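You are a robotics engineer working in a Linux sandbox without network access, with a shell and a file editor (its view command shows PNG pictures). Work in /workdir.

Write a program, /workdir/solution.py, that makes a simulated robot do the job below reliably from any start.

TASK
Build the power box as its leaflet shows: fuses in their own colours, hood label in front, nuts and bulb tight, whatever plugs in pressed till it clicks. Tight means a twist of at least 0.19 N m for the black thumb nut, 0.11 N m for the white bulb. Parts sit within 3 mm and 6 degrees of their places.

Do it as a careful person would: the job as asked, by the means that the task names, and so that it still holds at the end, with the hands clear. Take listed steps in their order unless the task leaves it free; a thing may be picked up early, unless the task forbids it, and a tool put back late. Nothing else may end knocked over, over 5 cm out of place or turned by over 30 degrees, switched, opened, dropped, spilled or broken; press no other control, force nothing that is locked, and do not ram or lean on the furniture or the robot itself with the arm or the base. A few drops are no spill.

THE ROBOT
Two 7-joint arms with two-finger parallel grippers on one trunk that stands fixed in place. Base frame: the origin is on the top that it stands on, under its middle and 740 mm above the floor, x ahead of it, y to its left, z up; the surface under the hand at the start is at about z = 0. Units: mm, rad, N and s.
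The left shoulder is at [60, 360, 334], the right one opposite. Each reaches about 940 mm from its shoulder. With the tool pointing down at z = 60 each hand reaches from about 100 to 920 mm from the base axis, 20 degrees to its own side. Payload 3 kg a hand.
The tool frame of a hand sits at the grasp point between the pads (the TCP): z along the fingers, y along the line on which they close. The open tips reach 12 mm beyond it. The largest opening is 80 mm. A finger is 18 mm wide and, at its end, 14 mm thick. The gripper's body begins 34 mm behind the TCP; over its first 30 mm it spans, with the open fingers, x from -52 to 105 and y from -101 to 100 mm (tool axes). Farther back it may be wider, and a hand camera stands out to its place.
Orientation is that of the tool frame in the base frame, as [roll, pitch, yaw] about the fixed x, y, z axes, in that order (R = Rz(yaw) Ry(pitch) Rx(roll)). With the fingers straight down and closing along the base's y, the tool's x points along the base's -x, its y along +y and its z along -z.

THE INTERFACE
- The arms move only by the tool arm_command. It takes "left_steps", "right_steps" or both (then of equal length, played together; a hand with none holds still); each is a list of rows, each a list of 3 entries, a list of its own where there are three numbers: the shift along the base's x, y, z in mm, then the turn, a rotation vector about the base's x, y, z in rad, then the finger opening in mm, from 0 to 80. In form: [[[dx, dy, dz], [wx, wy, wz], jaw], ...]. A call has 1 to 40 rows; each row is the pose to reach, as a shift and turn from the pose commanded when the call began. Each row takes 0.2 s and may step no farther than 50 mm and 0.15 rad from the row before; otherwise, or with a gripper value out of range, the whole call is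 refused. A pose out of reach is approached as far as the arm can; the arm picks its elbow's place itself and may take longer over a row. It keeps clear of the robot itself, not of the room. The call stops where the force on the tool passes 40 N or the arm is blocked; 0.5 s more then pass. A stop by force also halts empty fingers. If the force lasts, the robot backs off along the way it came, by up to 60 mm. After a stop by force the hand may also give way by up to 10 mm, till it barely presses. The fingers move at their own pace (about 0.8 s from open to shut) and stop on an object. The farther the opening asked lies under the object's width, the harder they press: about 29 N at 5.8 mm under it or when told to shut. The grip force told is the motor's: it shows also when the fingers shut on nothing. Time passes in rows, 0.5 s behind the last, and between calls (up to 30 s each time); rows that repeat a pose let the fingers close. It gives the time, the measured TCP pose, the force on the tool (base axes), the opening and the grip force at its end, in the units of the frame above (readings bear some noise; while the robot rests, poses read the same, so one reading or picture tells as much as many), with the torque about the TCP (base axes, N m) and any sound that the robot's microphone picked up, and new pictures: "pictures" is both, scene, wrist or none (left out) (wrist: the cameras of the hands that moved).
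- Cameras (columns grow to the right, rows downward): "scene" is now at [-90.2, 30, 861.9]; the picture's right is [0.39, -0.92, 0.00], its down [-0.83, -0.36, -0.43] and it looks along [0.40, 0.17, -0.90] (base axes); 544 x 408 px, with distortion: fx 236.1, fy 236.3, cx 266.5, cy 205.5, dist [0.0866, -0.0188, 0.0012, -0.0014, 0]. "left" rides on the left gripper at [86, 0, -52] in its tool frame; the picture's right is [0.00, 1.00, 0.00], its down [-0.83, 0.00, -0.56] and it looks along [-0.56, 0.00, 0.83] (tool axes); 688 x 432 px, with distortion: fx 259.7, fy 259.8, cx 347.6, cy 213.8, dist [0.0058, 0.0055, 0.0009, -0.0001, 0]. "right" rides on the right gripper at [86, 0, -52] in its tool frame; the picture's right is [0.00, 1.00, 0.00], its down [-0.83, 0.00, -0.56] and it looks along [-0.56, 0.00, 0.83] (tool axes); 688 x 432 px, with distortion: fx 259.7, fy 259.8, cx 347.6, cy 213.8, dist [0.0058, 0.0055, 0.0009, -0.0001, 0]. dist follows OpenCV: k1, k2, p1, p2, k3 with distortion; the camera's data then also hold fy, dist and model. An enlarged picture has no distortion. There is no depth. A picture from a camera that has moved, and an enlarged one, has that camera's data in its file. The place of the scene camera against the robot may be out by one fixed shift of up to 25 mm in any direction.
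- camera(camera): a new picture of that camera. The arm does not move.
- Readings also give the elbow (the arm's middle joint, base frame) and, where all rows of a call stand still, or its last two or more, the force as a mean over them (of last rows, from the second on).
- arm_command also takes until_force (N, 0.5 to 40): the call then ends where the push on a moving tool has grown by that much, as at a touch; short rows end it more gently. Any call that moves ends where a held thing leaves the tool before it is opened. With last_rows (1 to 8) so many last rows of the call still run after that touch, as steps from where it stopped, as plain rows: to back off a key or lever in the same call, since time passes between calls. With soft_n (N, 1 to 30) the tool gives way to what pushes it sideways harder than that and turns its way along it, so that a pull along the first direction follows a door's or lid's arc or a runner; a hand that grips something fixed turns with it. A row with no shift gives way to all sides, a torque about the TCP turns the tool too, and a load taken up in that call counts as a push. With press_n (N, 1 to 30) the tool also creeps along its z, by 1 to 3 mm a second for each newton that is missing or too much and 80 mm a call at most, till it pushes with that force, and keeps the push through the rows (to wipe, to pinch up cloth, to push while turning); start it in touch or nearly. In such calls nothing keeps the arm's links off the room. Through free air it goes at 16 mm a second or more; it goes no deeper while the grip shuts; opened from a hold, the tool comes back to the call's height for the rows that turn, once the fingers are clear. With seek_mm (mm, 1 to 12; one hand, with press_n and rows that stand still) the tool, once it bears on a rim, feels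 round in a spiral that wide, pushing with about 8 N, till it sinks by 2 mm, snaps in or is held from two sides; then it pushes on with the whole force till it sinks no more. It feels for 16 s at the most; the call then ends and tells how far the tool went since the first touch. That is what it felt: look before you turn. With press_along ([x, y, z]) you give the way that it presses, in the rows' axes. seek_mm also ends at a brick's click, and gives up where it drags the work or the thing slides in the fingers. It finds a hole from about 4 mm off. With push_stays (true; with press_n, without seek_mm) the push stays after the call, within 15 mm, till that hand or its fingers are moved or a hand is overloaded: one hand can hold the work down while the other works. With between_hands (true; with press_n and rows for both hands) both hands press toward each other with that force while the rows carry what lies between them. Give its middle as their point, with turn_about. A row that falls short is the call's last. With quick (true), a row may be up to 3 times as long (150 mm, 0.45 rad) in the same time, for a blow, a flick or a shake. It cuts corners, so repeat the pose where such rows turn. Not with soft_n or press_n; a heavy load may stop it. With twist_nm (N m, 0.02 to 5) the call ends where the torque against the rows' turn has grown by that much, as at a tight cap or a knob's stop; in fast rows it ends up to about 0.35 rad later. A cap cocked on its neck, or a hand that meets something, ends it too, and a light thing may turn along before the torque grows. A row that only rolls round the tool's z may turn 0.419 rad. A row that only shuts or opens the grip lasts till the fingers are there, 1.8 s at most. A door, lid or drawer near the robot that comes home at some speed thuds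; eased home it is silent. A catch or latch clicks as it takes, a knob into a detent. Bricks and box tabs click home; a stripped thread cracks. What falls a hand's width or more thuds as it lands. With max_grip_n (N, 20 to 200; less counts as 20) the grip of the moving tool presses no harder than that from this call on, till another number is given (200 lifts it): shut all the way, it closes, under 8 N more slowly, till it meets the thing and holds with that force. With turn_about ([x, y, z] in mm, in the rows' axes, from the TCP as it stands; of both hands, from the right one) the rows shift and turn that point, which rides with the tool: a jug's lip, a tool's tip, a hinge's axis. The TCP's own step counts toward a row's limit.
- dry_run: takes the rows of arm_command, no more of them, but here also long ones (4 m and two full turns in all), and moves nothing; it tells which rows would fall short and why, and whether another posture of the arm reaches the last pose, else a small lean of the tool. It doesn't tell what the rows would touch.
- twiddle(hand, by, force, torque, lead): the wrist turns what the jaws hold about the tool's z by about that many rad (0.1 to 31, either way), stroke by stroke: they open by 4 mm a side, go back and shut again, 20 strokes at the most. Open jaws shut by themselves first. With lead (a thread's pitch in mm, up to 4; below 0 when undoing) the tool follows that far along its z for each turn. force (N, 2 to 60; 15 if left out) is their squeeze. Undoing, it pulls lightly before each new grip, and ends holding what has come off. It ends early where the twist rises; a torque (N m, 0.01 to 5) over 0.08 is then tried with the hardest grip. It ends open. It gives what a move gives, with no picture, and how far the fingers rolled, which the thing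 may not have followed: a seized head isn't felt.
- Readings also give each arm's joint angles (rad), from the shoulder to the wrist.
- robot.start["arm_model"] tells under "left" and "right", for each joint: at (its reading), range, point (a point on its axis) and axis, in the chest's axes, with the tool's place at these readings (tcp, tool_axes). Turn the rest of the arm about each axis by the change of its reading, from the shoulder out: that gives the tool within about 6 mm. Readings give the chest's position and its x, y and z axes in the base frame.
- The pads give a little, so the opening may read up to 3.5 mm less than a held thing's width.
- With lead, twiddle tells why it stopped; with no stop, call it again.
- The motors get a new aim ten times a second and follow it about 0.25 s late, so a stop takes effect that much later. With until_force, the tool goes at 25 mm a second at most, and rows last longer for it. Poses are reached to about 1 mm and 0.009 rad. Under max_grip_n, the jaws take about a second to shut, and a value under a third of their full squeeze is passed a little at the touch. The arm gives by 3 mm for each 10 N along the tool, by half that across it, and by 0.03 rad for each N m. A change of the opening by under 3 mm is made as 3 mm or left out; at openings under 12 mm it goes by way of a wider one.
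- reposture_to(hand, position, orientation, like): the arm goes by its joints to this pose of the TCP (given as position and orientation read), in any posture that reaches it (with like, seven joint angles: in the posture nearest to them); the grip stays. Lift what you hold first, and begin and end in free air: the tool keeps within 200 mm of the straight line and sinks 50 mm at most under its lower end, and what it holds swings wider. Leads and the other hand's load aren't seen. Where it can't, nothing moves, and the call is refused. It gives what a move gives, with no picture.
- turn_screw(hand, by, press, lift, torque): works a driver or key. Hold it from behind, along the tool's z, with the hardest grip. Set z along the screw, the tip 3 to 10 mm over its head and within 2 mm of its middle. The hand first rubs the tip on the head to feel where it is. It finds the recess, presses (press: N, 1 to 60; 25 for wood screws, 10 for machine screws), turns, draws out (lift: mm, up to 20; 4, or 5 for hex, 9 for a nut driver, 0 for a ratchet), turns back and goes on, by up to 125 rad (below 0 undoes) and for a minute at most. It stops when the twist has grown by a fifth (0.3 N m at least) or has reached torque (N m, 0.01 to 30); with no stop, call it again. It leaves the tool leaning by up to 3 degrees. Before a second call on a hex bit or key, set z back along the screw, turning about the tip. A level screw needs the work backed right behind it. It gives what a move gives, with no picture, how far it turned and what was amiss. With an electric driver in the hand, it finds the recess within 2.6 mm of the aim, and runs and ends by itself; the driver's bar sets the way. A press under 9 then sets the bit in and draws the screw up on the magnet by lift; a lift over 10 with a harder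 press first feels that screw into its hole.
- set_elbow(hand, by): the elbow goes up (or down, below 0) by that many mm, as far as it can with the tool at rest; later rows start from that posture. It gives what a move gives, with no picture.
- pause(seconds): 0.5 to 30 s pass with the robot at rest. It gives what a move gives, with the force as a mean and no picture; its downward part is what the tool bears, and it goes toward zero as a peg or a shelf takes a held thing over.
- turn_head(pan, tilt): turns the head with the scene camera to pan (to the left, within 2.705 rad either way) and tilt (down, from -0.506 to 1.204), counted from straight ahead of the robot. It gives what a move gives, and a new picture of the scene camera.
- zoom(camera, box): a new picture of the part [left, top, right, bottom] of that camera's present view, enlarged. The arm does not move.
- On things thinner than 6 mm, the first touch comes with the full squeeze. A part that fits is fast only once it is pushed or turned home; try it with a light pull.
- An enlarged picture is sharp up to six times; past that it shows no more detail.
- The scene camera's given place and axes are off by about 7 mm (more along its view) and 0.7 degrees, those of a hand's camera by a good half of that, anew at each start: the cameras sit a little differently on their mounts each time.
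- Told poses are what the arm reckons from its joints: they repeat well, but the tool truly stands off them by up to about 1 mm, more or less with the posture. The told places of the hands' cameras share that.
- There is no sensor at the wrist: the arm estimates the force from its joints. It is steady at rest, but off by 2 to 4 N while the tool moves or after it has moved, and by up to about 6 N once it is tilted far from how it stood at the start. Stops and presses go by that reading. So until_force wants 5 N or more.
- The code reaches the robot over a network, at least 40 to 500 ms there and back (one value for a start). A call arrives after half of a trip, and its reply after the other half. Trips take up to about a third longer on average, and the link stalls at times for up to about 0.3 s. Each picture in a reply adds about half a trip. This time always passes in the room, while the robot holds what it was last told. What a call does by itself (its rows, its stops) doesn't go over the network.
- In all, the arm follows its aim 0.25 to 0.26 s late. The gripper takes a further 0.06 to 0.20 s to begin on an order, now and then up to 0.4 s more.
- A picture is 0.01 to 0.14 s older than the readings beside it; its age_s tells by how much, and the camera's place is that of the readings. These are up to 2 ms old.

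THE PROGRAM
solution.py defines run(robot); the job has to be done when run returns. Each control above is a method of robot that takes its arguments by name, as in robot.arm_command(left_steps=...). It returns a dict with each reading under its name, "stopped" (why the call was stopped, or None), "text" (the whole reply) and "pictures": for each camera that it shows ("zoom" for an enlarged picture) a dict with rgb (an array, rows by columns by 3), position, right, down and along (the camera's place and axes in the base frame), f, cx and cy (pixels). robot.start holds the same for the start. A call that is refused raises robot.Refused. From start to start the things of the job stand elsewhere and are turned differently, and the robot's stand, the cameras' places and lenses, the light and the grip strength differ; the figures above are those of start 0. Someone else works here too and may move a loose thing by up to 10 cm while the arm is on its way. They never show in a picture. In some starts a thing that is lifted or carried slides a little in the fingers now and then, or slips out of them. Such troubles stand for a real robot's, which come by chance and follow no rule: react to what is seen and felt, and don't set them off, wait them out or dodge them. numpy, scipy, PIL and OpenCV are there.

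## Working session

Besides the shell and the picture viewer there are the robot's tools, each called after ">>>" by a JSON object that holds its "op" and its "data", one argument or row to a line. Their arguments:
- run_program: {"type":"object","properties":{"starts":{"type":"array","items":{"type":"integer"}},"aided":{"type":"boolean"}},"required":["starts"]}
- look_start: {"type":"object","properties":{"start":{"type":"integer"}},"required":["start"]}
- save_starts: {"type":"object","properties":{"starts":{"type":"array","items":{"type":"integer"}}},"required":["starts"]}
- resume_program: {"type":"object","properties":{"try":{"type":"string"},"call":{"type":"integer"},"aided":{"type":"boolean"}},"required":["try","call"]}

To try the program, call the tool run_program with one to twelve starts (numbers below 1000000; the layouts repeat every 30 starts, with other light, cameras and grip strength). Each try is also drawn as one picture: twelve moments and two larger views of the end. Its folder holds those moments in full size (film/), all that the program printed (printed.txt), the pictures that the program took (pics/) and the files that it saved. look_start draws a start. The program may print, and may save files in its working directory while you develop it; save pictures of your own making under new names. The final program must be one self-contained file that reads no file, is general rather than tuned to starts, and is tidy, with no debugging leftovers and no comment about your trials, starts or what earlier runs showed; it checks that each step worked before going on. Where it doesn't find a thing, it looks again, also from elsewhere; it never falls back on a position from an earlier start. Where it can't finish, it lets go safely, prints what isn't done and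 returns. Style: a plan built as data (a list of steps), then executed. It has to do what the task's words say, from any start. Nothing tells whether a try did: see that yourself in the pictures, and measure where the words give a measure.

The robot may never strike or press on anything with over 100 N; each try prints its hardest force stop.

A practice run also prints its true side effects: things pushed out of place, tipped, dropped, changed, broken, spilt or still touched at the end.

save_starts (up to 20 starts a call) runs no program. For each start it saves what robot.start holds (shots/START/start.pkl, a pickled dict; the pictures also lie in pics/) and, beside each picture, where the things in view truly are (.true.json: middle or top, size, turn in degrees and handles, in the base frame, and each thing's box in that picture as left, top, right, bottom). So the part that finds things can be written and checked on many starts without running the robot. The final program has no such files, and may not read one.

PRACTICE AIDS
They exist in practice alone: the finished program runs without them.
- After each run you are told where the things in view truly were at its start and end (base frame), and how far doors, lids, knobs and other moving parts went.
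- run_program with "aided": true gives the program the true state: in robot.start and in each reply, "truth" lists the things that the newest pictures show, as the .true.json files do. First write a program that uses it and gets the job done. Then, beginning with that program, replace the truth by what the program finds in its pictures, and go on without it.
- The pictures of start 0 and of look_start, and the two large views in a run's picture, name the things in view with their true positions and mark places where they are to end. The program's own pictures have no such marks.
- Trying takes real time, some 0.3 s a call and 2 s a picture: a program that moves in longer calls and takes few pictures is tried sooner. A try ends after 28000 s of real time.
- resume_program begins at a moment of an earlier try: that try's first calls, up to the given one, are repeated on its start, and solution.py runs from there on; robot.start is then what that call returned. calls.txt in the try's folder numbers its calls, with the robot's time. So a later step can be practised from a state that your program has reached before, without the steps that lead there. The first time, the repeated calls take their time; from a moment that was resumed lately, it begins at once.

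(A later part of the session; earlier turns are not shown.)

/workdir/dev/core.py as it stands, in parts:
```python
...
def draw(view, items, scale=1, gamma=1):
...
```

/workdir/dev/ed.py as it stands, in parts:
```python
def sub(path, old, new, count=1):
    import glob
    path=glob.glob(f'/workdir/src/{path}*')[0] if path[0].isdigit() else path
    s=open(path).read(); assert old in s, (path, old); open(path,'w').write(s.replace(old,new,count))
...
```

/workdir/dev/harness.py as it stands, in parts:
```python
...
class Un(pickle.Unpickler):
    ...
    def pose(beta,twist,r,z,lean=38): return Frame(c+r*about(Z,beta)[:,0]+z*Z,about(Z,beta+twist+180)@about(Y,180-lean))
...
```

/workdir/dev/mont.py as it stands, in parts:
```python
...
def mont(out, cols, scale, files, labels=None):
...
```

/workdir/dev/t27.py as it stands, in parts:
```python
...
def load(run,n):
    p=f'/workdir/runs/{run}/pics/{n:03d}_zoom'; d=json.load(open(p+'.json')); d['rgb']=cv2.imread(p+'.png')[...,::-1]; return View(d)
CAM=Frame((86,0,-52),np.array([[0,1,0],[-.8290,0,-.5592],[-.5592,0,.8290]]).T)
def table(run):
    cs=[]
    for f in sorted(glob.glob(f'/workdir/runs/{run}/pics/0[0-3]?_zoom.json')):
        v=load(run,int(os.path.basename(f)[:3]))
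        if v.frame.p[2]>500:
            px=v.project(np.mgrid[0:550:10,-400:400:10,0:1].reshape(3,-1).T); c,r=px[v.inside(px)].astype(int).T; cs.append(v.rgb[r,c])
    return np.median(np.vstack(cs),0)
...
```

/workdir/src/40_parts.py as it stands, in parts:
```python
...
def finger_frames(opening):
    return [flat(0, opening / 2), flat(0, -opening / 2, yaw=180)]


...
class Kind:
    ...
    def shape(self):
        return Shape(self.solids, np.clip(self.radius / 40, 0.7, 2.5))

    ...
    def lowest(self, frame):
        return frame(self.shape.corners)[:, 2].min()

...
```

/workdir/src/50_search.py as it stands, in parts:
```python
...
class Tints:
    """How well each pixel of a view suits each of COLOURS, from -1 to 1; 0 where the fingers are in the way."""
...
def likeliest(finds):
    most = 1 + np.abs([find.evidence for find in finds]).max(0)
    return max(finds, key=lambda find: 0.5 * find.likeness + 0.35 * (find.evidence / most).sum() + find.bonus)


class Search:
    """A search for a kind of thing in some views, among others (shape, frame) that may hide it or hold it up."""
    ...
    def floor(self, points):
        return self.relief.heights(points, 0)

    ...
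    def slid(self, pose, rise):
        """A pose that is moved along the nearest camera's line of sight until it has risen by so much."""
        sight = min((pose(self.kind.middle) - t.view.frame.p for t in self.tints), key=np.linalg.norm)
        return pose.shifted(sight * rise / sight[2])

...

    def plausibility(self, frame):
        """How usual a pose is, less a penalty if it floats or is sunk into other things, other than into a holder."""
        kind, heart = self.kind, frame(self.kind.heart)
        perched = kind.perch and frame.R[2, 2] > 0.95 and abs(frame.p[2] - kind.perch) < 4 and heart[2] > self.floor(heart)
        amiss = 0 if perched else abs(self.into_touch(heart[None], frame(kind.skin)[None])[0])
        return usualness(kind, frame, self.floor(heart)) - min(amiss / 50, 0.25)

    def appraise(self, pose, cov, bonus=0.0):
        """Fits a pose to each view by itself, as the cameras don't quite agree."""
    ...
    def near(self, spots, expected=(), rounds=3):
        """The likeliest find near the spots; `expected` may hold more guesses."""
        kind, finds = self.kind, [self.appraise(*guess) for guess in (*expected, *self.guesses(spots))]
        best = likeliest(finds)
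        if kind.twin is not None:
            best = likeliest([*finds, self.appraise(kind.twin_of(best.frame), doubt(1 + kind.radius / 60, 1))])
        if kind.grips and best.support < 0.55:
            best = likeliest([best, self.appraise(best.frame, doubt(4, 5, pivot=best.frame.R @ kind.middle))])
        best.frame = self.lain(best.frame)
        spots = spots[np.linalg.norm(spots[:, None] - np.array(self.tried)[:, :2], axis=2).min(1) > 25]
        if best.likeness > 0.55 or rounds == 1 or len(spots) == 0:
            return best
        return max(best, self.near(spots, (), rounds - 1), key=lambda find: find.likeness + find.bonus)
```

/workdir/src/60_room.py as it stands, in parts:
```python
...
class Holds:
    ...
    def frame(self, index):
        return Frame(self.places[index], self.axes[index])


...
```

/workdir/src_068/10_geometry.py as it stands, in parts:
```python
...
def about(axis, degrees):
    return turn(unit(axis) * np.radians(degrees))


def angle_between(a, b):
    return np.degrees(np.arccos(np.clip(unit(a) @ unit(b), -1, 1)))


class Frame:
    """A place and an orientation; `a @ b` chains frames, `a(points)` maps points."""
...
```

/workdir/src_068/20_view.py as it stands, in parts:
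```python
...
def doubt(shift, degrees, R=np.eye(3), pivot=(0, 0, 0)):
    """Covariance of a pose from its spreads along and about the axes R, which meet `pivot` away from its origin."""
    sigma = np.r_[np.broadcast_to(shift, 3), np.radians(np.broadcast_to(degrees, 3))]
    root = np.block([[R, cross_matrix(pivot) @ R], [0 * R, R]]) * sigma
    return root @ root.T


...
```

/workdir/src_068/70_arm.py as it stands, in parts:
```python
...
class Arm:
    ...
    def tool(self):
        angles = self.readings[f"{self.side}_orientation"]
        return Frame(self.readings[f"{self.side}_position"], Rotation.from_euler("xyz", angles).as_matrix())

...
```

```bash
cd /workdir && cat src/40_parts.py
```

```text
# ---------------------------------------------------------------------------
# The gripper, in its tool frame
# ---------------------------------------------------------------------------

def slab(x, y, z):
    """A level rectangle between two pairs of bounds."""
    return ring(np.mean(x), np.mean(y), z, np.ptp(x), np.ptp(y))


def loft(*rings):
    return Solid(rings, None, edges=False)


FINGER = Shape([loft(slab((-8.8, 9), (0, 15), -6.4), slab((-8.8, 9), (0, 14.2), 9.5), slab((-7, 7), (0, 13), 11.3)),
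                loft(slab((-10.4, 10.4), (15, 24), -21.3), slab((-9, 9), (8, 15.4), -6.4)),
                loft(slab((-11.4, 11.4), (11.5, 26.5), -36), slab((-11.4, 11.4), (11.5, 26), -22))])
PALM = Shape([loft(slab((-32, 32), (-101, 101), -110), slab((-32, 32), (-101, 101), -85),
                   slab((-21, 21), (-101, 101), -60), slab((-14, 14), (-100, 100), -34)),
              loft(slab((-52, -28), (-16, 16), -84), slab((-52, -28), (-16, 16), -46)),
              loft(slab((73, 110), (-16, 16), -87), slab((73, 110), (-16, 16), -47)),
              loft(slab((28, 82), (-12, 12), -100), slab((28, 82), (-12, 12), -70)),
              lathe(0, 0, [(46, -200), (46, -110)], None, 12, edges=False)])
HAND_BALLS = np.array([*((0, y, z, 21) for y in (-80, -40, 0, 40, 80) for z in (-53, -93)), (91, 0, -65, 15),
                       (57, 0, -86, 19), (-27, 0, -62, 28), *((0, 0, z, 44) for z in (-138, -195, -245)),
                       (0, 24, 6, 3), (0, -24, 6, 3), (0, 34, -28, 12), (0, -34, -28, 12)])
FINGER_SKIN, PALM_SKIN = FINGER.skin(4), PALM.skin(11)
PAD = np.array([(x, 0, z) for x in np.arange(-8.5, 9) for z in np.arange(-6, 11.3)])
FINGER_EDGES = np.array([
    [(9.0, 9.37, 9.1), (9.11, 9.32, -6.4)], [(8.05, 0.59, 9.77), (8.98, 14.2, 9.36)],
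    [(8.98, 14.2, 9.36), (9.14, 14.25, -6.38)], [(9.12, 7.94, -6.42), (-7.87, 7.97, -6.38)],
    [(-7.87, 7.97, -6.38), (-7.94, 0.29, -6.15)], [(9.12, 7.94, -6.42), (10.52, 16.61, -21.57)],
    [(9.14, 15.41, -6.13), (10.41, 24.06, -21.03)], [(11.39, 11.62, -23.57), (10.88, 15.91, -23.32)]])


def finger_frames(opening):
    return [flat(0, opening / 2), flat(0, -opening / 2, yaw=180)]


def finger_lines(opening):
    one = FINGER_EDGES + Y * opening / 2
    return Lines(*np.concatenate([one, one * (1, -1, 1)]).transpose(1, 0, 2))


# ---------------------------------------------------------------------------
# The parts; each frame sits under the middle of the part as it stands when built in
# ---------------------------------------------------------------------------

ROUND = 24
DEPTHS = (0, 4, 8, 11, 13, 15, 17)


@dataclass(frozen=True)
class Grip:
    """The pads close across `width`, along the bearing `across` of the part.

    `height` is where they hold it from straight above, `slanted` where they may hold it at a slant, and
    `depths` how far back from those places they may stay. On a ball they may also be rolled."""
    across: float
    width: float
    height: float
    slanted: tuple = ()
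    depths: tuple = (0, 4, 8)
    rolls: tuple = (0,)


@dataclass(eq=False)
class Kind:
    """`symmetry` counts the like poses in a full turn about z; `lying` lists the other ways to rest on a table;
    `perch` is how high it stands in its holder, and a `shaky` one is better put down lying.
    After the turn `twin` it looks nearly the same; if that is `subtle`, it shows only from very near.
    A `ball` shows how it lies only by the stem under it."""
    name: str
    solids: list
    colour: str
    symmetry: int = 1
    grips: tuple = ()
    lying: tuple = ()
    perch: float = 0
    shaky: bool = False
    twin: np.ndarray = None
    subtle: bool = False
    ball: bool = False

    @cached_property
    def radius(self):
        return np.linalg.norm(np.ptp(np.vstack([s.rings.reshape(-1, 3) for s in self.solids]), axis=0)) / 2

    @cached_property
    def shape(self):
        return Shape(self.solids, np.clip(self.radius / 40, 0.7, 2.5))

    @cached_property
    def middle(self):
        return (self.shape.corners.min(0) + self.shape.corners.max(0)) / 2

    @cached_property
    def skin(self):
        return self.shape.skin(np.clip(self.radius / 8, 5, 12))

    @cached_property
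    def spins(self):
        return [flat(0, 0, yaw=360 * k / self.symmetry) for k in range(self.symmetry)]

    @cached_property
    def holds(self):
        """The ways to hold it from straight above, and all ways to hold it."""
        return [Holds(self, list(possible_holds(self, slanted))) for slanted in (False, True)]

    @cached_property
    def paint(self):
        """Points on the bare coloured faces: their places, normals and indices into COLOURS."""
        patches = []
        for index, solid in enumerate(self.solids):
            if solid.colour in COLOURS:
                points, normals = solid.surface(min(self.radius / 7, 15))
                bare = self.shape.gaps(points + 0.4 * normals) > 0
                for mark in (s for s in self.solids[index + 1:] if s.mark):
                    planes = mark.faces()[2]
                    bare &= ((points - 0.5 * normals) @ planes[:, :3].T > planes[:, 3]).any(1)
                patches.append(np.c_[points, normals, np.full(len(points), list(COLOURS).index(solid.colour))][bare])
        patches = np.vstack(patches)
        return patches[:, :3], patches[:, 3:6], patches[:, 6].astype(int)

    @cached_property
    def heart(self):
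        """The middle of the faces in its main colour."""
        return self.paint[0][self.paint[2] == list(COLOURS).index(self.colour)].mean(0)

    def plain(self, frame):
        """The like pose of a round part that has its x level and its y rising; any other part's as it is."""
        if self.symmetry != ROUND or abs(frame.R[2, 2]) > 0.9999:
            return frame
        return frame @ flat(0, 0, yaw=np.degrees(np.arctan2(-frame.R[2, 0], frame.R[2, 1])))

    def nearest(self, frame, other):
        """Of the poses that are like `frame`, the one that is turned least from the other."""
        R, pitch = frame.R.T @ other.R, 360 / self.symmetry
        yaw = np.degrees(np.arctan2(R[1, 0] - R[0, 1], R[0, 0] + R[1, 1]))
        return frame @ flat(0, 0, yaw=yaw if self.symmetry == ROUND else pitch * round(yaw / pitch))

    def alike(self, a, b, mm, degrees=12):
        """Whether two poses of the part differ by less than this, at its middle."""
        return (a @ Frame(self.middle)).is_near(self.nearest(b, a) @ Frame(self.middle), mm, degrees)

    def twin_of(self, frame):
        return frame @ Frame(self.middle, self.twin) @ Frame(-self.middle)

    def lowest(self, frame):
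        return frame(self.shape.corners)[:, 2].min()

    def resting(self, x, y, R, level=0.0):
        """The part turned by R, with its middle over (x, y) and its lowest point on the level."""
        return Frame((*((x, y) - (R @ self.middle)[:2]), level - (self.shape.corners @ R[2]).min()), R)


def both(make):
    return [make(side) for side in (-1, 1)]


def fuse(colour):
    return Kind(f"{colour} fuse", [
        block(0, 0, 29, 9, 12, 34, colour, 1), *both(lambda s: block(8.5 * s, 0, 7.8, 1.5, 0, 12, "mirror")),
        *both(lambda s: slot(8.5 * s, 0, 4, 2.4, 34, "mirror"))], colour, 2,
        (Grip(90, 9, 27, (23,)), Grip(0, 29, 27, (17, 22, 27), DEPTHS)), (about(X, 90), about(Y, 90)), 8, True)


WELLS = [(x, y) for x in (-80, -40, 0) for y in (-26, 26)]
STUDS = (-112, 32)
GLOBE = [(22.5 * np.cos(a), 43.5 + 22.5 * np.sin(a)) for a in np.radians(np.arange(-72, 85, 12))]

CHASSIS = Kind("chassis", [
    block(0, 0, 288.2, 143.9, 0, 14, "steel", 3), slot(0, 0, 276.5, 132.5, 22, corner=2), slot(0, 0, 268.2, 124.1, 22),
    *both(lambda s: block(136.2 * s, 0, 4, 131, 14, 22, "dark", edges=False)),
    *both(lambda s: block(0, 64.1 * s, 275, 4, 14, 22, "dark", edges=False)),
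    block(-40, 0, 120, 94, 14, 32, "dark", 3), *(circle(x, y, 16.6, 32) for x, y in WELLS),
    *(lathe(x, 0, [(6.9, 14), (6.9, 81.5)], "dark") for x in STUDS),
    *(lathe(x, 0, [(3, 81.5), (3, 99), (2.8, 100.5)], "steel") for x in STUDS),
    block(78, -42, 36, 18, 14, 30, "red", 2), block(78, 42, 36, 18, 14, 30, "blue", 2),
    *(slot(78 + x, y, 8.9, 2.5, 30) for x in (-8.5, 8.5) for y in (-42, 42)),
    block(78, 0, 32.1, 32.1, 14, 30, "white", 2), *(slot(78 + x, y, 7.1, 2.5, 30) for x in (-8, 8) for y in (-8, 8)),
    block(119.1, 0, 11.4, 57, 14, 29.8, "dark"), slot(119.1, 0, 2.5, 48.6, 29.8)], "dark", twin=about(Z, 180))
CELL = Kind("cell", [
    lathe(0, 0, [(16, 0), (16, 65.3), (15.3, 66)], "blue"), circle(0, 0, 13.5, 66, "red"),
    lathe(0, 0, [(6.5, 66), (6.5, 68)], "steel")], "blue", ROUND,
    (Grip(0, 32, 61, (56, 45, 33, 21, 9), (0, 4)), Grip(0, 32, 57, (50,), (9, 13, 15))),
    (about(X, 90), about(X, 180)), 14, twin=about(X, 180))
RED_FUSE, BLUE_FUSE = fuse("red"), fuse("blue")
RELAY = Kind("relay", [
    block(0, 0, 28, 28, 12, 38.5, "yellow", 1),
    *(block(x, y, 6.3, 1.5, 0, 12, "mirror") for x in (-8, 8) for y in (-8, 8))], "yellow", 2,
    (Grip(90, 28, 32, (27, 32, 36)), Grip(0, 28, 32, (27, 32, 36)), Grip(90, 28, 39)), (about(X, 90), about(Y, 90)),
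    twin=about(Z, 90), subtle=True)
BOARD = Kind("charger board", [
    block(0, 0, 1.8, 47.5, 0, 58, "green"), block(0, 0, 9.6, 35.6, 36.4, 56.8, "mirror"),
    *both(lambda s: slot(3 * s, 0, 3.6, 35.6, 56.8, "white", edges=False))], "white", 2,
    (Grip(0, 9.6, 51, (47,)), Grip(90, 47.5, 51, (45, 35, 53), DEPTHS), Grip(0, 9.6, 56)),
    (about(Y, 84), about(X, 90)), 5, True)
PLATE = Kind("contact plate", [
    block(0, 0, 168, 80, 0, 6, "orange", 10), block(0, 0, 59, 13, 6, 18, "dark", 1),
    *both(lambda s: circle(72 * s, 0, 3.5, 6)), *both(lambda s: slot(0, 26 * s, 108, 14, 6))], "orange", 2,
    (Grip(90, 13, 19, (21,), (0, 2)), Grip(0, 59, 19, (21,), (0, 2))))
NUT = Kind("thumb nut", [
    lathe(0, 0, [(12.4, 3.5), (12.4, 15)], "dark"), circle(0, 0, 3.1, 15),
    lathe(0, 0, [(7, 0), (7, 3.5)], "dark")], "dark", ROUND, (Grip(0, 25, 15, (9,), DEPTHS),),
    (about(X, 90), about(X, 180)), twin=about(X, 180))
HOOD = Kind("hood", [
    block(0, 0, 283.4, 139.6, 0, 105, "orange"), block(0, 0, 69.5, 14, 122.5, 135, "dark", 1),
    *both(lambda s: block(30 * s, 0, 9, 12, 105, 122.5, "dark", edges=False)),
    lathe(-92, 0, [(14, 105), (14, 124.5)], "white"), circle(-92, 0, 9, 124.5),
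    lathe(92, 0, [(13, 105), (13, 121.5)], "dark"), circle(92, 0, 7.5, 121.5)], "orange", 1,
    (Grip(90, 14, 130, (129,), (0, 4)), Grip(0, 69.5, 130, (129,), (0, 4))), perch=14, twin=about(Z, 180))
PLUG = Kind("plug", [
    lathe(0, 0, [(4.75, 0), (4.75, 13)], "red"), lathe(0, 0, [(12, 13), (12, 19)], "red"),
    lathe(0, 0, [(7.3, 19), (7.3, 26.5)], "red"),
    lathe(0, 0, [(11.5, 26.5), (12.8, 28), (12.8, 40.3), (11.3, 42)], "red")], "red", ROUND,
    (Grip(0, 25.5, 36, (33, 29)),), (about(X, 86), about(X, 180)), 6, True, about(X, 180))
BULB = Kind("bulb", [
    lathe(0, 0, [(5, 0), (6.8, 2), (6.8, 18)], "mirror"), lathe(0, 0, [(9.9, 16.2), (11.9, 27)], "white"),
    lathe(0, 0, GLOBE, "white")],
    "white", ROUND, (Grip(0, 45, 46, (43.5,), (2,), (0, -25, 25, -50, 50)),), (about(X, 68), about(X, 180)), 6, True, ball=True)
RACK = Kind("rack", [
    block(0, 0, 280, 70, 0, 20, "wood", 3), slot(10, 0, 24, 20, 20), circle(110, 0, 5.1, 20),
    *(slot(x, 0, 26, 2.7, 20) for x in (-110, -50)), slot(60, 0, 2.7, 49.5, 20)], "wood")
STAND = Kind("bulb stand", [lathe(0, 0, [(30, 0), (30, 22)], "wood"), circle(0, 0, 7, 22)], "wood", ROUND)
LEAFLET = Kind("leaflet", [
    Solid([slab((0.571 * z, 190 - 0.11 * z), (-211, 211), z) for z in np.linspace(0, 266, 12)], "card", edges=False),
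    slot(0, 0, 306, 422, 0, "print").at(Frame((76, 0, 133), about(Y, -60.3)))], "print")
MOUNTS = Kind("robot's feet", [
    lathe(0, 0, [(53, 0), (53, 48)], "steel", edges=False), block(-20, 0, 156, 62, 0, 102, "steel", edges=False),
    *both(lambda s: block(18, 360 * s, 226, 190, 0, 18, "steel", 40, edges=False)),
    *both(lambda s: block(25, 360 * s, 210, 150, 0, 70, "steel", 50, edges=False))], "steel")
COLUMNS = [*both(lambda s: lathe(60, 360 * s, [(70, 0), (70, 300)], "steel")), block(-20, 0, 80, 50, 100, 400, "steel")]

# The robot's fixed bodies as rods (end, end, radius), with the berth that it gives them.
TRUNK = [((3, 0, 100), (-175, 0, 860), 21), ((-60, 0, 75), (10, 0, 75), 38), ((0, 0, 0), (0, 0, 20), 62),
         *both(lambda s: ((61, 360 * s, 0), (61, 360 * s, 102), 112)),
         *both(lambda s: ((-3, 360 * s, 0), (-3, 360 * s, 106), 108)),
         *both(lambda s: ((60, 360 * s, 140), (60, 360 * s, 334), 68))]
```

```bash
cd /workdir && grep -n "def doubt" -A14 src/*.py | head -30 && grep -n "def fit_edges" -A62 src/20_view.py && cat dev/ed.py
```

```text
src/20_view.py:135:def doubt(shift, degrees, R=np.eye(3), pivot=(0, 0, 0)):
src/20_view.py-136-    """Covariance of a pose from its spreads along and about the axes R, which meet `pivot` away from its origin."""
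src/20_view.py-137-    sigma = np.r_[np.broadcast_to(shift, 3), np.radians(np.broadcast_to(degrees, 3))]
src/20_view.py-138-    root = np.block([[R, cross_matrix(pivot) @ R], [0 * R, R]]) * sigma
src/20_view.py-139-    return root @ root.T
src/20_view.py-140-
src/20_view.py-141-
src/20_view.py-142-@dataclass
src/20_view.py-143-class Fit:
src/20_view.py-144-    """A fitted pose with its covariance, the share of its edges that were found, and how many show."""
src/20_view.py-145-    frame: Frame
src/20_view.py-146-    cov: np.ndarray
src/20_view.py-147-    support: float = 0.0
src/20_view.py-148-    shown: float = 0.0
src/20_view.py-149-
151:def fit_edges(pairs, guess, cov, others=()):
152-    """The pose near `guess` at which the edges of the (shape, view) pairs lie on those in the pictures."""
153-    def edges_at(frame):
154-        return [e for e in (Edges(shape, frame, view, others) for shape, view in pairs) if len(e.points) > 3]
155-
156-    frame, prior, root = guess, np.linalg.inv(cov), np.linalg.cholesky(cov)
157-    pairs = [(shape, view.cut(guess(shape.corners), 10 + 3 * np.sqrt(cov.max()))) for shape, view in pairs]
158-    edges = edges_at(frame)
159-    if not edges:
160-        return Fit(guess, cov)
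161-    spread = np.sqrt(np.mean(np.concatenate([((e.rates @ root) ** 2).sum(1) / e.scale ** 2 for e in edges])))
162-    draws, share = np.random.default_rng(0).normal(size=(1500, 6)), 1.0
163-    while spread * share > 0.8 and edges:
164-        steps = np.vstack([np.zeros(6), draws @ root.T * share * 1.2])
165-        total = steps + guess.step_to(frame)
166-        merit = sum(e.scores(steps, 0.3 * spread * share) for e in edges) / sum(e.weight.sum() for e in edges)
167-        frame = frame.nudged(steps[np.argmax(merit - 0.004 * (total @ prior * total).sum(1))])
168-        edges, share = edges_at(frame), share / 2
169-    for spread in (0.9, 0.5, 0.25, 0.15):
170-        edges = edges_at(frame)
171-        if not edges:
172-            return Fit(guess, cov)
173-        rates = np.vstack([e.rates for e in edges])
174-        trust = np.concatenate([0.1 / (0.4 ** 2 + (0.1 * e.scale) ** 2) for e in edges])
175-        step = np.zeros(6)
176-        for e in edges:
177-            e.probe(3 * spread)
178-        for _ in range(6):
179-            offsets, found = np.concatenate([e.match(step, spread) for e in edges], 1)
180-            information = rates.T @ (rates * (found * trust)[:, None]) + prior
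181-            step = np.linalg.solve(information, rates.T @ (found * trust * offsets) - prior @ guess.step_to(frame))
182-        support = sum(e.match(step, 0.3)[1].sum() for e in edges)
183-        frame = frame.nudged(step)
184-    shown = sum(e.weight.sum() for e in edges)
185-    return Fit(frame, np.linalg.inv(information), support / shown, shown)
def sub(path, old, new, count=1):
    import glob
    path=glob.glob(f'/workdir/src/{path}*')[0] if path[0].isdigit() else path
    s=open(path).read(); assert old in s, (path, old); open(path,'w').write(s.replace(old,new,count))
def between(path, a, b, new):
    import glob
    path=glob.glob(f'/workdir/src/{path}*')[0] if path[0].isdigit() else path
    s=open(path).read(); i=s.index(a); j=s.index(b,i) if b else len(s); open(path,'w').write(s[:i]+new+s[j:])
```

```bash
cd /workdir && cat src/85_lookout.py
```

```text
# ---------------------------------------------------------------------------
# Keeping track of things
# ---------------------------------------------------------------------------

LARGE_THINGS = [HOOD, CHASSIS, LEAFLET]
SMALL_THINGS = [PLATE, RACK, *[CELL] * len(WELLS), BULB, STAND, RELAY, BOARD, PLUG, RED_FUSE, BLUE_FUSE, NUT, NUT]
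LIKELY = 0.33

# Where to look when a thing isn't near its last place: the point on the table and the camera's height.
OUTLOOKS = [((420, 290), 590), ((420, -290), 590), ((170, 0), 400), ((400, 620), 400), ((400, -620), 400), ((560, 0), 400)]


class Lookout(Bench):
    """A bench that finds its things in the hand cameras' pictures."""

    def __init__(self, robot):
        super().__init__(robot)
        self.outline, self.table_colours = None, {}

    def spots(self, margin, spacing=6):
        """Places on the table, at least `margin` from its edges."""
        grid = np.mgrid[-60:900:spacing, -1000:1000:spacing].reshape(2, -1).T
        return grid[within(self.outline, grid, margin)]

    def survey(self):
        """Looks over the whole table with both cameras and finds everything on it."""
        for arm in self.arms:
            arm.glide(arm.tool.shifted((-20, 0, 400 - arm.tool.p[2])))
        tints = [self.first_look(arm, np.array([*point, height])) for arm, (point, height) in zip(self.arms, OUTLOOKS)]
        self.outline = table_outline(tints)
        self.fixtures, self.things = [MOUNTS, surroundings(self.outline)], []
        for kind in LARGE_THINGS + SMALL_THINGS:
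            search = Search(kind, tints, [(t.kind.shape, t.frame) for t in self.things if not t.lost])
            find = search.near(self.spots(60 if kind in LARGE_THINGS else 15))
            self.things.append(Thing(kind, find.frame, lost=find.likeness < LIKELY))
            for t in tints:
                t.explain([(kind.solids, find.frame)] if find.likeness > LIKELY else [])
                if kind is LARGE_THINGS[-1]:
                    t.confine(self.outline)
        self.things = [t for t in self.things if t.kind.grips or t.kind in LARGE_THINGS or not t.lost]
        for arm in self.arms:
            arm.choose_parking(self.first(CHASSIS).corners)

    def first_look(self, arm, eye):
        """Finds how an arm's camera sits, and takes its view of the table."""
        for shift in (0, 40, -40):
            tool = arm.facing(eye + shift * X, eye * (1, 1, 0), 0)
            for way in self.ways(arm, [tool], 0, 80).values():
                self.travel(way)
            if arm.calibrate():
                break
        view = arm.panorama(3)
        self.table_colours[arm] = table_colour(view)
        return self.tints(arm, view, None)

    def tints(self, arm, view, sought):
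        """The colours in a view that the known things don't account for, apart from the one that is sought."""
        tints = Tints(view, self.table_colours[arm])
        if sought and not sought.lost:
            tints.reserve(sought.corners)
        tints.explain([(MOUNTS.solids + COLUMNS, Frame())])
        if sought:
            tints.explain([(thing.kind.solids, thing.frame) for thing in self.apart_from(sought)])
            tints.confine(self.outline)
        return tints

    def apart_from(self, thing):
        """The things whose places are known, but for this one and what is built into it."""
        return [other for other in self.things if thing not in (other, other.carrier) and not other.lost]

    def screens(self, thing):
        """The things that may hide part of this one."""
        return [(t.kind.shape, t.frame) for t in self.things if t.is_near(thing, 150) and not t.lost]

    def fit(self, thing, views, cov):
        return fit_edges([(thing.kind.shape, view) for view in views], thing.frame, cov, self.screens(thing))

    def refit(self, thing, views, *covs):
        """Corrects a thing's pose, with the first doubt that lets it fit about as well as any; tells whether it does."""
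        fits = [self.fit(thing, views, cov) for cov in covs]
        fit = next(fit for fit in fits if fit.support > max(other.support for other in fits) - 0.06)
        if fit.support > 0.4:
            thing.put(fit.frame, thing.carrier)
        return fit.support > 0.4

    def is_credible(self, thing, find, caution=0):
        """Whether a find looks enough like the thing, the more so the odder its pose, and doesn't float."""
        skin, oddness = find.frame(thing.kind.skin), max(0, -0.08 - find.bonus)
        floats = (skin[:, 2] - self.relief(thing).heights(skin, 9)).min() > 12
        return find.likeness > LIKELY + caution + oddness and find.support > 0.25 and find.match > 0.05 and not floats

    def check_neighbours(self, arm, thing, view):
        """Corrects the poses of the things around one; any that is gone is lost, with all that stood in it."""
        for other in self.things:
            cov = doubt((3, 3, 1), (0.3, 0.3, 1 + 60 / other.kind.radius))
            if not other.is_near(thing, 30) or other.carrier or other.lost or other.kind is LEAFLET or self.refit(other, [view], cov):
                continue
            fit = self.fit(other, [arm.look(other.corners)], cov)
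            if fit.support < 0.15 and fit.shown > 40:
                for gone in [other, *filter(other.bears, self.things)]:
                    gone.lose(gone.frame)
                raise Setback(f"the {other.kind.name} isn't where it was")

    def examine(self, arm, thing):
        """Makes sure from near by that a thing lies as was thought, and corrects its pose and its neighbours'."""
        kind, view = thing.kind, arm.look(thing.corners, 50)
        self.check_neighbours(arm, thing, view)
        spots = np.mgrid[-30:31:5, -30:31:5].reshape(2, -1).T + thing.middle[:2]
        search = Search(kind, [self.tints(arm, view, thing), *thing.sightings], self.screens(thing))
        cov = doubt((3, 3, thing.height_doubt), (1, 1, 1 + 60 / kind.radius), pivot=thing.middle - thing.frame.p)
        thought = search.settled(thing.frame)
        bonus = 0.02 + usualness(kind, kind.resting(0, 0, thought.R)) - usualness(kind, thought)
        find = search.near(spots, [(thought, cov, bonus)], 1)
        if kind.subtle and kind.alike(thing.frame, kind.twin_of(find.frame), 12, 15):
            find.frame = kind.twin_of(find.frame)
        as_thought = kind.alike(thing.frame, find.frame, 12, 15)
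        if kind.radius > 60:
            found = as_thought and find.support > 0.55 - 0.1 * len(thing.ghosts)
        else:
            found = self.is_credible(thing, find, 0.1) or as_thought and find.likeness > (0.1 if find.support > 0.5 else LIKELY)
        if not found:
            thing.ghosts.append(thing.frame)
            thing.lose(thing.frame)
            raise arm.failure(arm.tool, f"the {kind.name} isn't where it was")
        thing.put(kind.nearest(find.frame, thing.frame))
        if not as_thought:
            thing.sightings = search.tints[:2]
            raise Setback(f"the {kind.name} lies otherwise than was thought")
        return view

    def tell_from_twin(self, thing, view):
        """Looks from very near whether a thing is the other way round than was thought."""
        thought = self.fit(thing, [view], doubt(1, 1))
        twin = fit_edges([(thing.kind.shape, view)], thing.kind.twin_of(thought.frame), doubt(0.4, 0.4), self.screens(thing))
        if twin.support > thought.support + 0.04:
            thing.put(thing.kind.twin_of(thing.frame))
            raise Setback(f"the {thing.kind.name} is turned otherwise than was thought")

    def overlook(self, point, height, tried):
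        """Takes a camera to a new place over a point of the table; returns its arm."""
        target, ways = np.array([*point, 0]), []
        eyes = [target + (dx, dy, height) for dx, dy in itertools.product((0, -130, 130), repeat=2)]
        prices = [np.linalg.norm((eye - target)[:2]) / 100 + 5 * any(np.linalg.norm(eye - other) < 100 for other in tried) for eye in eyes]
        for arm in [arm for arm in self.arms if arm.load] or self.arms:
            tools = [arm.facing(eye, target, bearing) for eye in eyes for bearing in range(0, 360, 45)]
            ways += self.ways(arm, tools, np.repeat(prices, 8) + 2 * arm.parked, arm.jaw).values()
        way = easiest(ways)
        if way:
            self.go(way)
            tried.append(way.tool(way.arm.camera.p))
        return way and way.arm

    def relocate(self, thing):
        """Looks for a lost thing, first around its last place and then all over the table."""
        kind, last, tried = thing.kind, thing.middle[:2], []
        spots = self.spots(15)
        near = spots[np.linalg.norm(spots - last, axis=1) < 200]
        outlooks = sorted(OUTLOOKS, key=lambda outlook: np.linalg.norm(outlook[0] - last) - outlook[1])
        for (point, height), region in [*[((last, 260 + kind.radius), near)] * 2, *((outlook, spots) for outlook in outlooks)]:
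            arm = len(region) and self.overlook(point, height, tried)
            if not arm:
                continue
            tints = self.tints(arm, arm.panorama(2 if height < 500 else 3), thing)
            tints.explain([(kind.solids, ghost) for ghost in thing.ghosts[:-1]])
            others = [(MOUNTS.shape, Frame()), *((other.kind.shape, other.frame) for other in self.apart_from(thing))]
            find = Search(kind, [tints], others).near(region)
            if self.is_credible(thing, find):
                thing.put(find.frame)
                return self.check_neighbours(arm, thing, tints.view)
        thing.ghosts, thing.searches = [], thing.searches + 1
        raise Setback(f"the {kind.name} is nowhere to be seen")
```

```bash
cd /workdir && grep -n "\.ball" src/*.py && python - <<'E'
import sys; sys.path.insert(0,'dev')
from ed import *
sub('40','    A `ball` shows how it lies only by the stem under it."""','    One with a `ball` at this height shows how it lies only by the stem under it."""')
sub('40','    ball: bool = False','    ball: float = 0')
sub('40','6, True, ball=True)','6, True, ball=43.5)')
sub('50','    def plausibility(self, frame):','''    def rolled(self, pose):
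        """The ways in which a ball may lie on the table where this one is, each with its doubt."""
        kind, ball = self.kind, self.kind.ball * Z
        for R in (about(Z, yaw) @ kind.lying[0] for yaw in range(0, 360, 20)):
            lying = Frame(pose(ball) - R @ ball, R)
            yield self.slid(lying, -kind.lowest(lying)), doubt((2, 2, RESTING), (1, 1, 7), pivot=R @ ball)

    def plausibility(self, frame):''')
sub('50','''        if kind.grips and best.support < 0.55:''','''        if kind.ball and self.floor(best.frame(kind.heart)) == 0:
            best = likeliest([*finds, *(self.appraise(*guess) for guess in self.rolled(best.frame))])
        if kind.grips and best.support < 0.55:''')
E
cat dev/core.py | head -20; (time python dev/t27.py 0) > /tmp/o0 2>&1 & (time python dev/t27.py 1) > /tmp/o1 2>&1; wait; cat /tmp/o0 /tmp/o1
```

```text
src/60_room.py:68:        balls, folding = chain.balls(q), 120 * (chain.high[3] - 0.14 - q[:, 3])
src/60_room.py:297:            if kind.ball and frame.R[2, 2] < 0.99:
import glob, pickle, sys, os, json
_here=os.path.dirname(os.path.abspath(__file__))
for _f in sorted(glob.glob(_here+'/../'+os.environ.get('SRC','src')+'/*.py')):
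    exec(compile(open(_f).read(), _f, 'exec'))
np.set_printoptions(precision=2,suppress=True,linewidth=170)
from mont import mont
def draw(view, items, scale=1, gamma=1):
    im=np.ascontiguousarray((255*(view.rgb[...,::-1]/255.)**gamma).astype(np.uint8))
    if scale!=1: im=cv2.resize(im,None,fx=scale,fy=scale,interpolation=cv2.INTER_CUBIC)
    for shape,frame in items:
        i=shape.seen_edges(frame.inv(view.frame.p)); P=frame(shape.points[i])
        P=P[(view.depth(P)>10)]; P=P[~view.screened(P)] if len(P) else P
        for u in (view.project(P)+.5)*scale-.5:
            if 0<=u[0]<im.shape[1]-2 and 0<=u[1]<im.shape[0]-1: im[int(round(u[1])),int(round(u[0]))]=(0,255,0); im[int(round(u[1]))+1-1,int(round(u[0]))+1]=(0,255,0)
    return im
def hef(v): return Frame(v[:3],turn(v[3:]))
Frame.__repr__=lambda self: f"{np.round(self.p, 1)} {np.round(Rotation.from_matrix(self.R).as_euler('ZYX', degrees=True), 1)}"
start321 964 sup 0.68 match 0.24 bonus -0.14 slope  -15 bear   27
start321 1058 sup 0.63 match 0.41 bonus -0.15 slope   90 bear  130
start321 1081 sup 0.64 match 0.53 bonus 0.00 slope   90 bear   93
start322 852 sup 0.79 match 0.65 bonus -0.16 slope  -22 bear   47
start322 795 sup 0.90 match 0.66 bonus 0.08 slope  -90 bear  154
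start21 52 sup 0.52 match 0.49 bonus 0.00 slope  -22 bear  -77
start21 87 sup 0.87 match 0.46 bonus 0.00 slope  -22 bear    0
start21 98 sup 0.70 match 0.87 bonus 0.00 slope  -22 bear  -47
start141 53 sup 0.77 match 0.71 bonus -0.15 slope  -22 bear  176
start141 69 sup 0.15 match 0.62 bonus 0.08 slope  -88 bear -110

real	0m17.915s
user	0m16.907s
sys	0m0.805s
start321 975 sup 0.73 match 0.79 bonus 0.00 slope  -22 bear  176
start321 1068 sup 0.70 match 0.33 bonus 0.00 slope   90 bear   15
start321 1086 sup 0.66 match 0.18 bonus -0.01 slope   90 bear -156
start322 864 sup 0.56 match 0.14 bonus -0.03 slope  -22 bear -100
start21 46 sup 0.76 match 0.82 bonus 0.00 slope  -22 bear   39
start21 65 sup 0.07 match 0.79 bonus 0.08 slope  -90 bear -113
start21 93 sup 0.70 match 0.70 bonus 0.00 slope  -22 bear  -66
start141 47 sup 0.66 match 0.92 bonus -0.16 slope  -22 bear   27
start141 68 sup 0.13 match 0.73 bonus 0.08 slope  -90 bear  -77
start141 91 sup 0.24 match 0.95 bonus 0.08 slope  -87 bear   -0

real	0m16.726s
user	0m15.762s
sys	0m0.842s
```

```bash
cd /workdir && python -c "
import cv2,numpy as np
a,b=cv2.imread('/tmp/t25_0.png'),cv2.imread('/tmp/t25_1.png');print(a.shape,b.shape)
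w=min(a.shape[1],b.shape[1]);cv2.imwrite('/tmp/t25.png',np.vstack([a[:,:w],b[:,:w]]))"
```

```text
(143, 1420, 3) (143, 1420, 3)
```

View /tmp/t25.png

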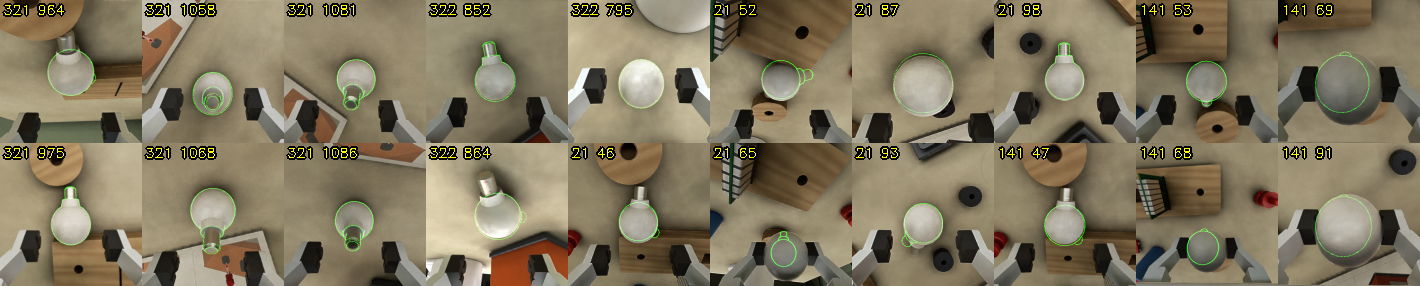

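```bash
cd /workdir && cat > dev/t28.py <<'E'
exec(open('/workdir/dev/t27.py').read().split('part=int')[0])
ims=[];labs=[]
for run,n,px in cases:
    if (run[9:],n) not in (('321',964),('322',864),('21',46),('141',47)): continue
    v=load(run,n); tool=v.frame@CAM.inv
    ray=v.frame.R@np.r_[(np.array(px)-v.centre)/v.focal,1]; c=v.frame.p+ray*(22.5-v.frame.p[2])/ray[2]
    v.screens=[(FINGER,tool@f) for f in finger_frames(51)]
    se=Search(BULB,[Tints(v,table(run))],[]); f=se.near(np.mgrid[-30:31:5,-30:31:5].reshape(2,-1).T+c[:2],(),1)
    print(run,n,'cam',v.frame.p-f.frame((0,0,43.5)),'centre',f.frame((0,0,43.5)))
    fs=[se.appraise(*g) for g in se.rolled(f.frame)]
    cam=v.frame.p-f.frame((0,0,43.5)); cb=np.degrees(np.arctan2(cam[1],cam[0]))
    for g in fs:
        d=-g.frame.R[:,2]; b=np.degrees(np.arctan2(d[1],d[0]))
        if abs((b-cb+180)%360-180)<35 or g is likeliest(fs): print('  rel %4.0f sup %.2f match %.2f ev %s bonus %.2f low %.1f'%((b-cb+180)%360-180,g.support,g.match,g.evidence,g.bonus,BULB.lowest(g.frame)))
    g=min(fs,key=lambda g:angle_between(-g.frame.R[:,2],cam*(1,1,0)))
    ims.append(draw(v,[(BULB.shape,g.frame)],2)[150:700,400:980]); labs.append(f'{run[9:]} {n}')
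mont('/tmp/t28.png',4,0.6,ims,labs)
E
python dev/t28.py
```

```text
068_start321 964 cam [-100.44   20.84   60.23] centre [ 370.14 -366.44   28.17]
  rel  -24 sup 0.22 match 0.22 ev [-22.11   4.24] bonus 0.00 low 0.1
  rel   12 sup 0.32 match 0.23 ev [4.97 4.34] bonus 0.00 low 0.2
  rel   11 sup 0.30 match 0.17 ev [-0.72  3.3 ] bonus 0.00 low 0.2
068_start322 864 cam [87.2  53.05 67.21] centre [381.7  415.05  22.49]
  rel -144 sup 0.58 match 0.17 ev [45.53  3.34] bonus -0.02 low -1.5
  rel  -20 sup 0.33 match 0.13 ev [8.05 2.89] bonus -0.02 low -1.4
  rel   -5 sup 0.36 match 0.06 ev [16.64  1.41] bonus -0.02 low -1.4
  rel   16 sup 0.45 match 0.04 ev [40.71  0.82] bonus -0.02 low -1.6
070_start21 46 cam [-73.88  -2.24 115.52] centre [ 367.48 -357.16   22.48]
  rel  -23 sup 0.33 match 0.77 ev [ 7.42 31.21] bonus 0.00 low 0.3
  rel   -7 sup 0.42 match 0.81 ev [26.45 32.77] bonus 0.00 low 0.3
  rel   -5 sup 0.43 match 0.83 ev [29.12 33.57] bonus 0.00 low 0.5
  rel   25 sup 0.29 match 0.76 ev [-1.72 30.74] bonus 0.00 low 0.3
070_start141 47 cam [-74.78   1.04 115.01] centre [ 366.88 -360.94   22.49]
  rel  -21 sup 0.26 match 0.76 ev [-7.64 31.44] bonus 0.00 low -0.1
  rel   -4 sup 0.39 match 0.81 ev [19.61 32.31] bonus 0.00 low -0.1
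  rel   13 sup 0.30 match 0.73 ev [ 0.14 30.22] bonus 0.00 low -0.3
  rel   25 sup 0.29 match 0.61 ev [-1.77 25.34] bonus 0.00 low -0.2
```

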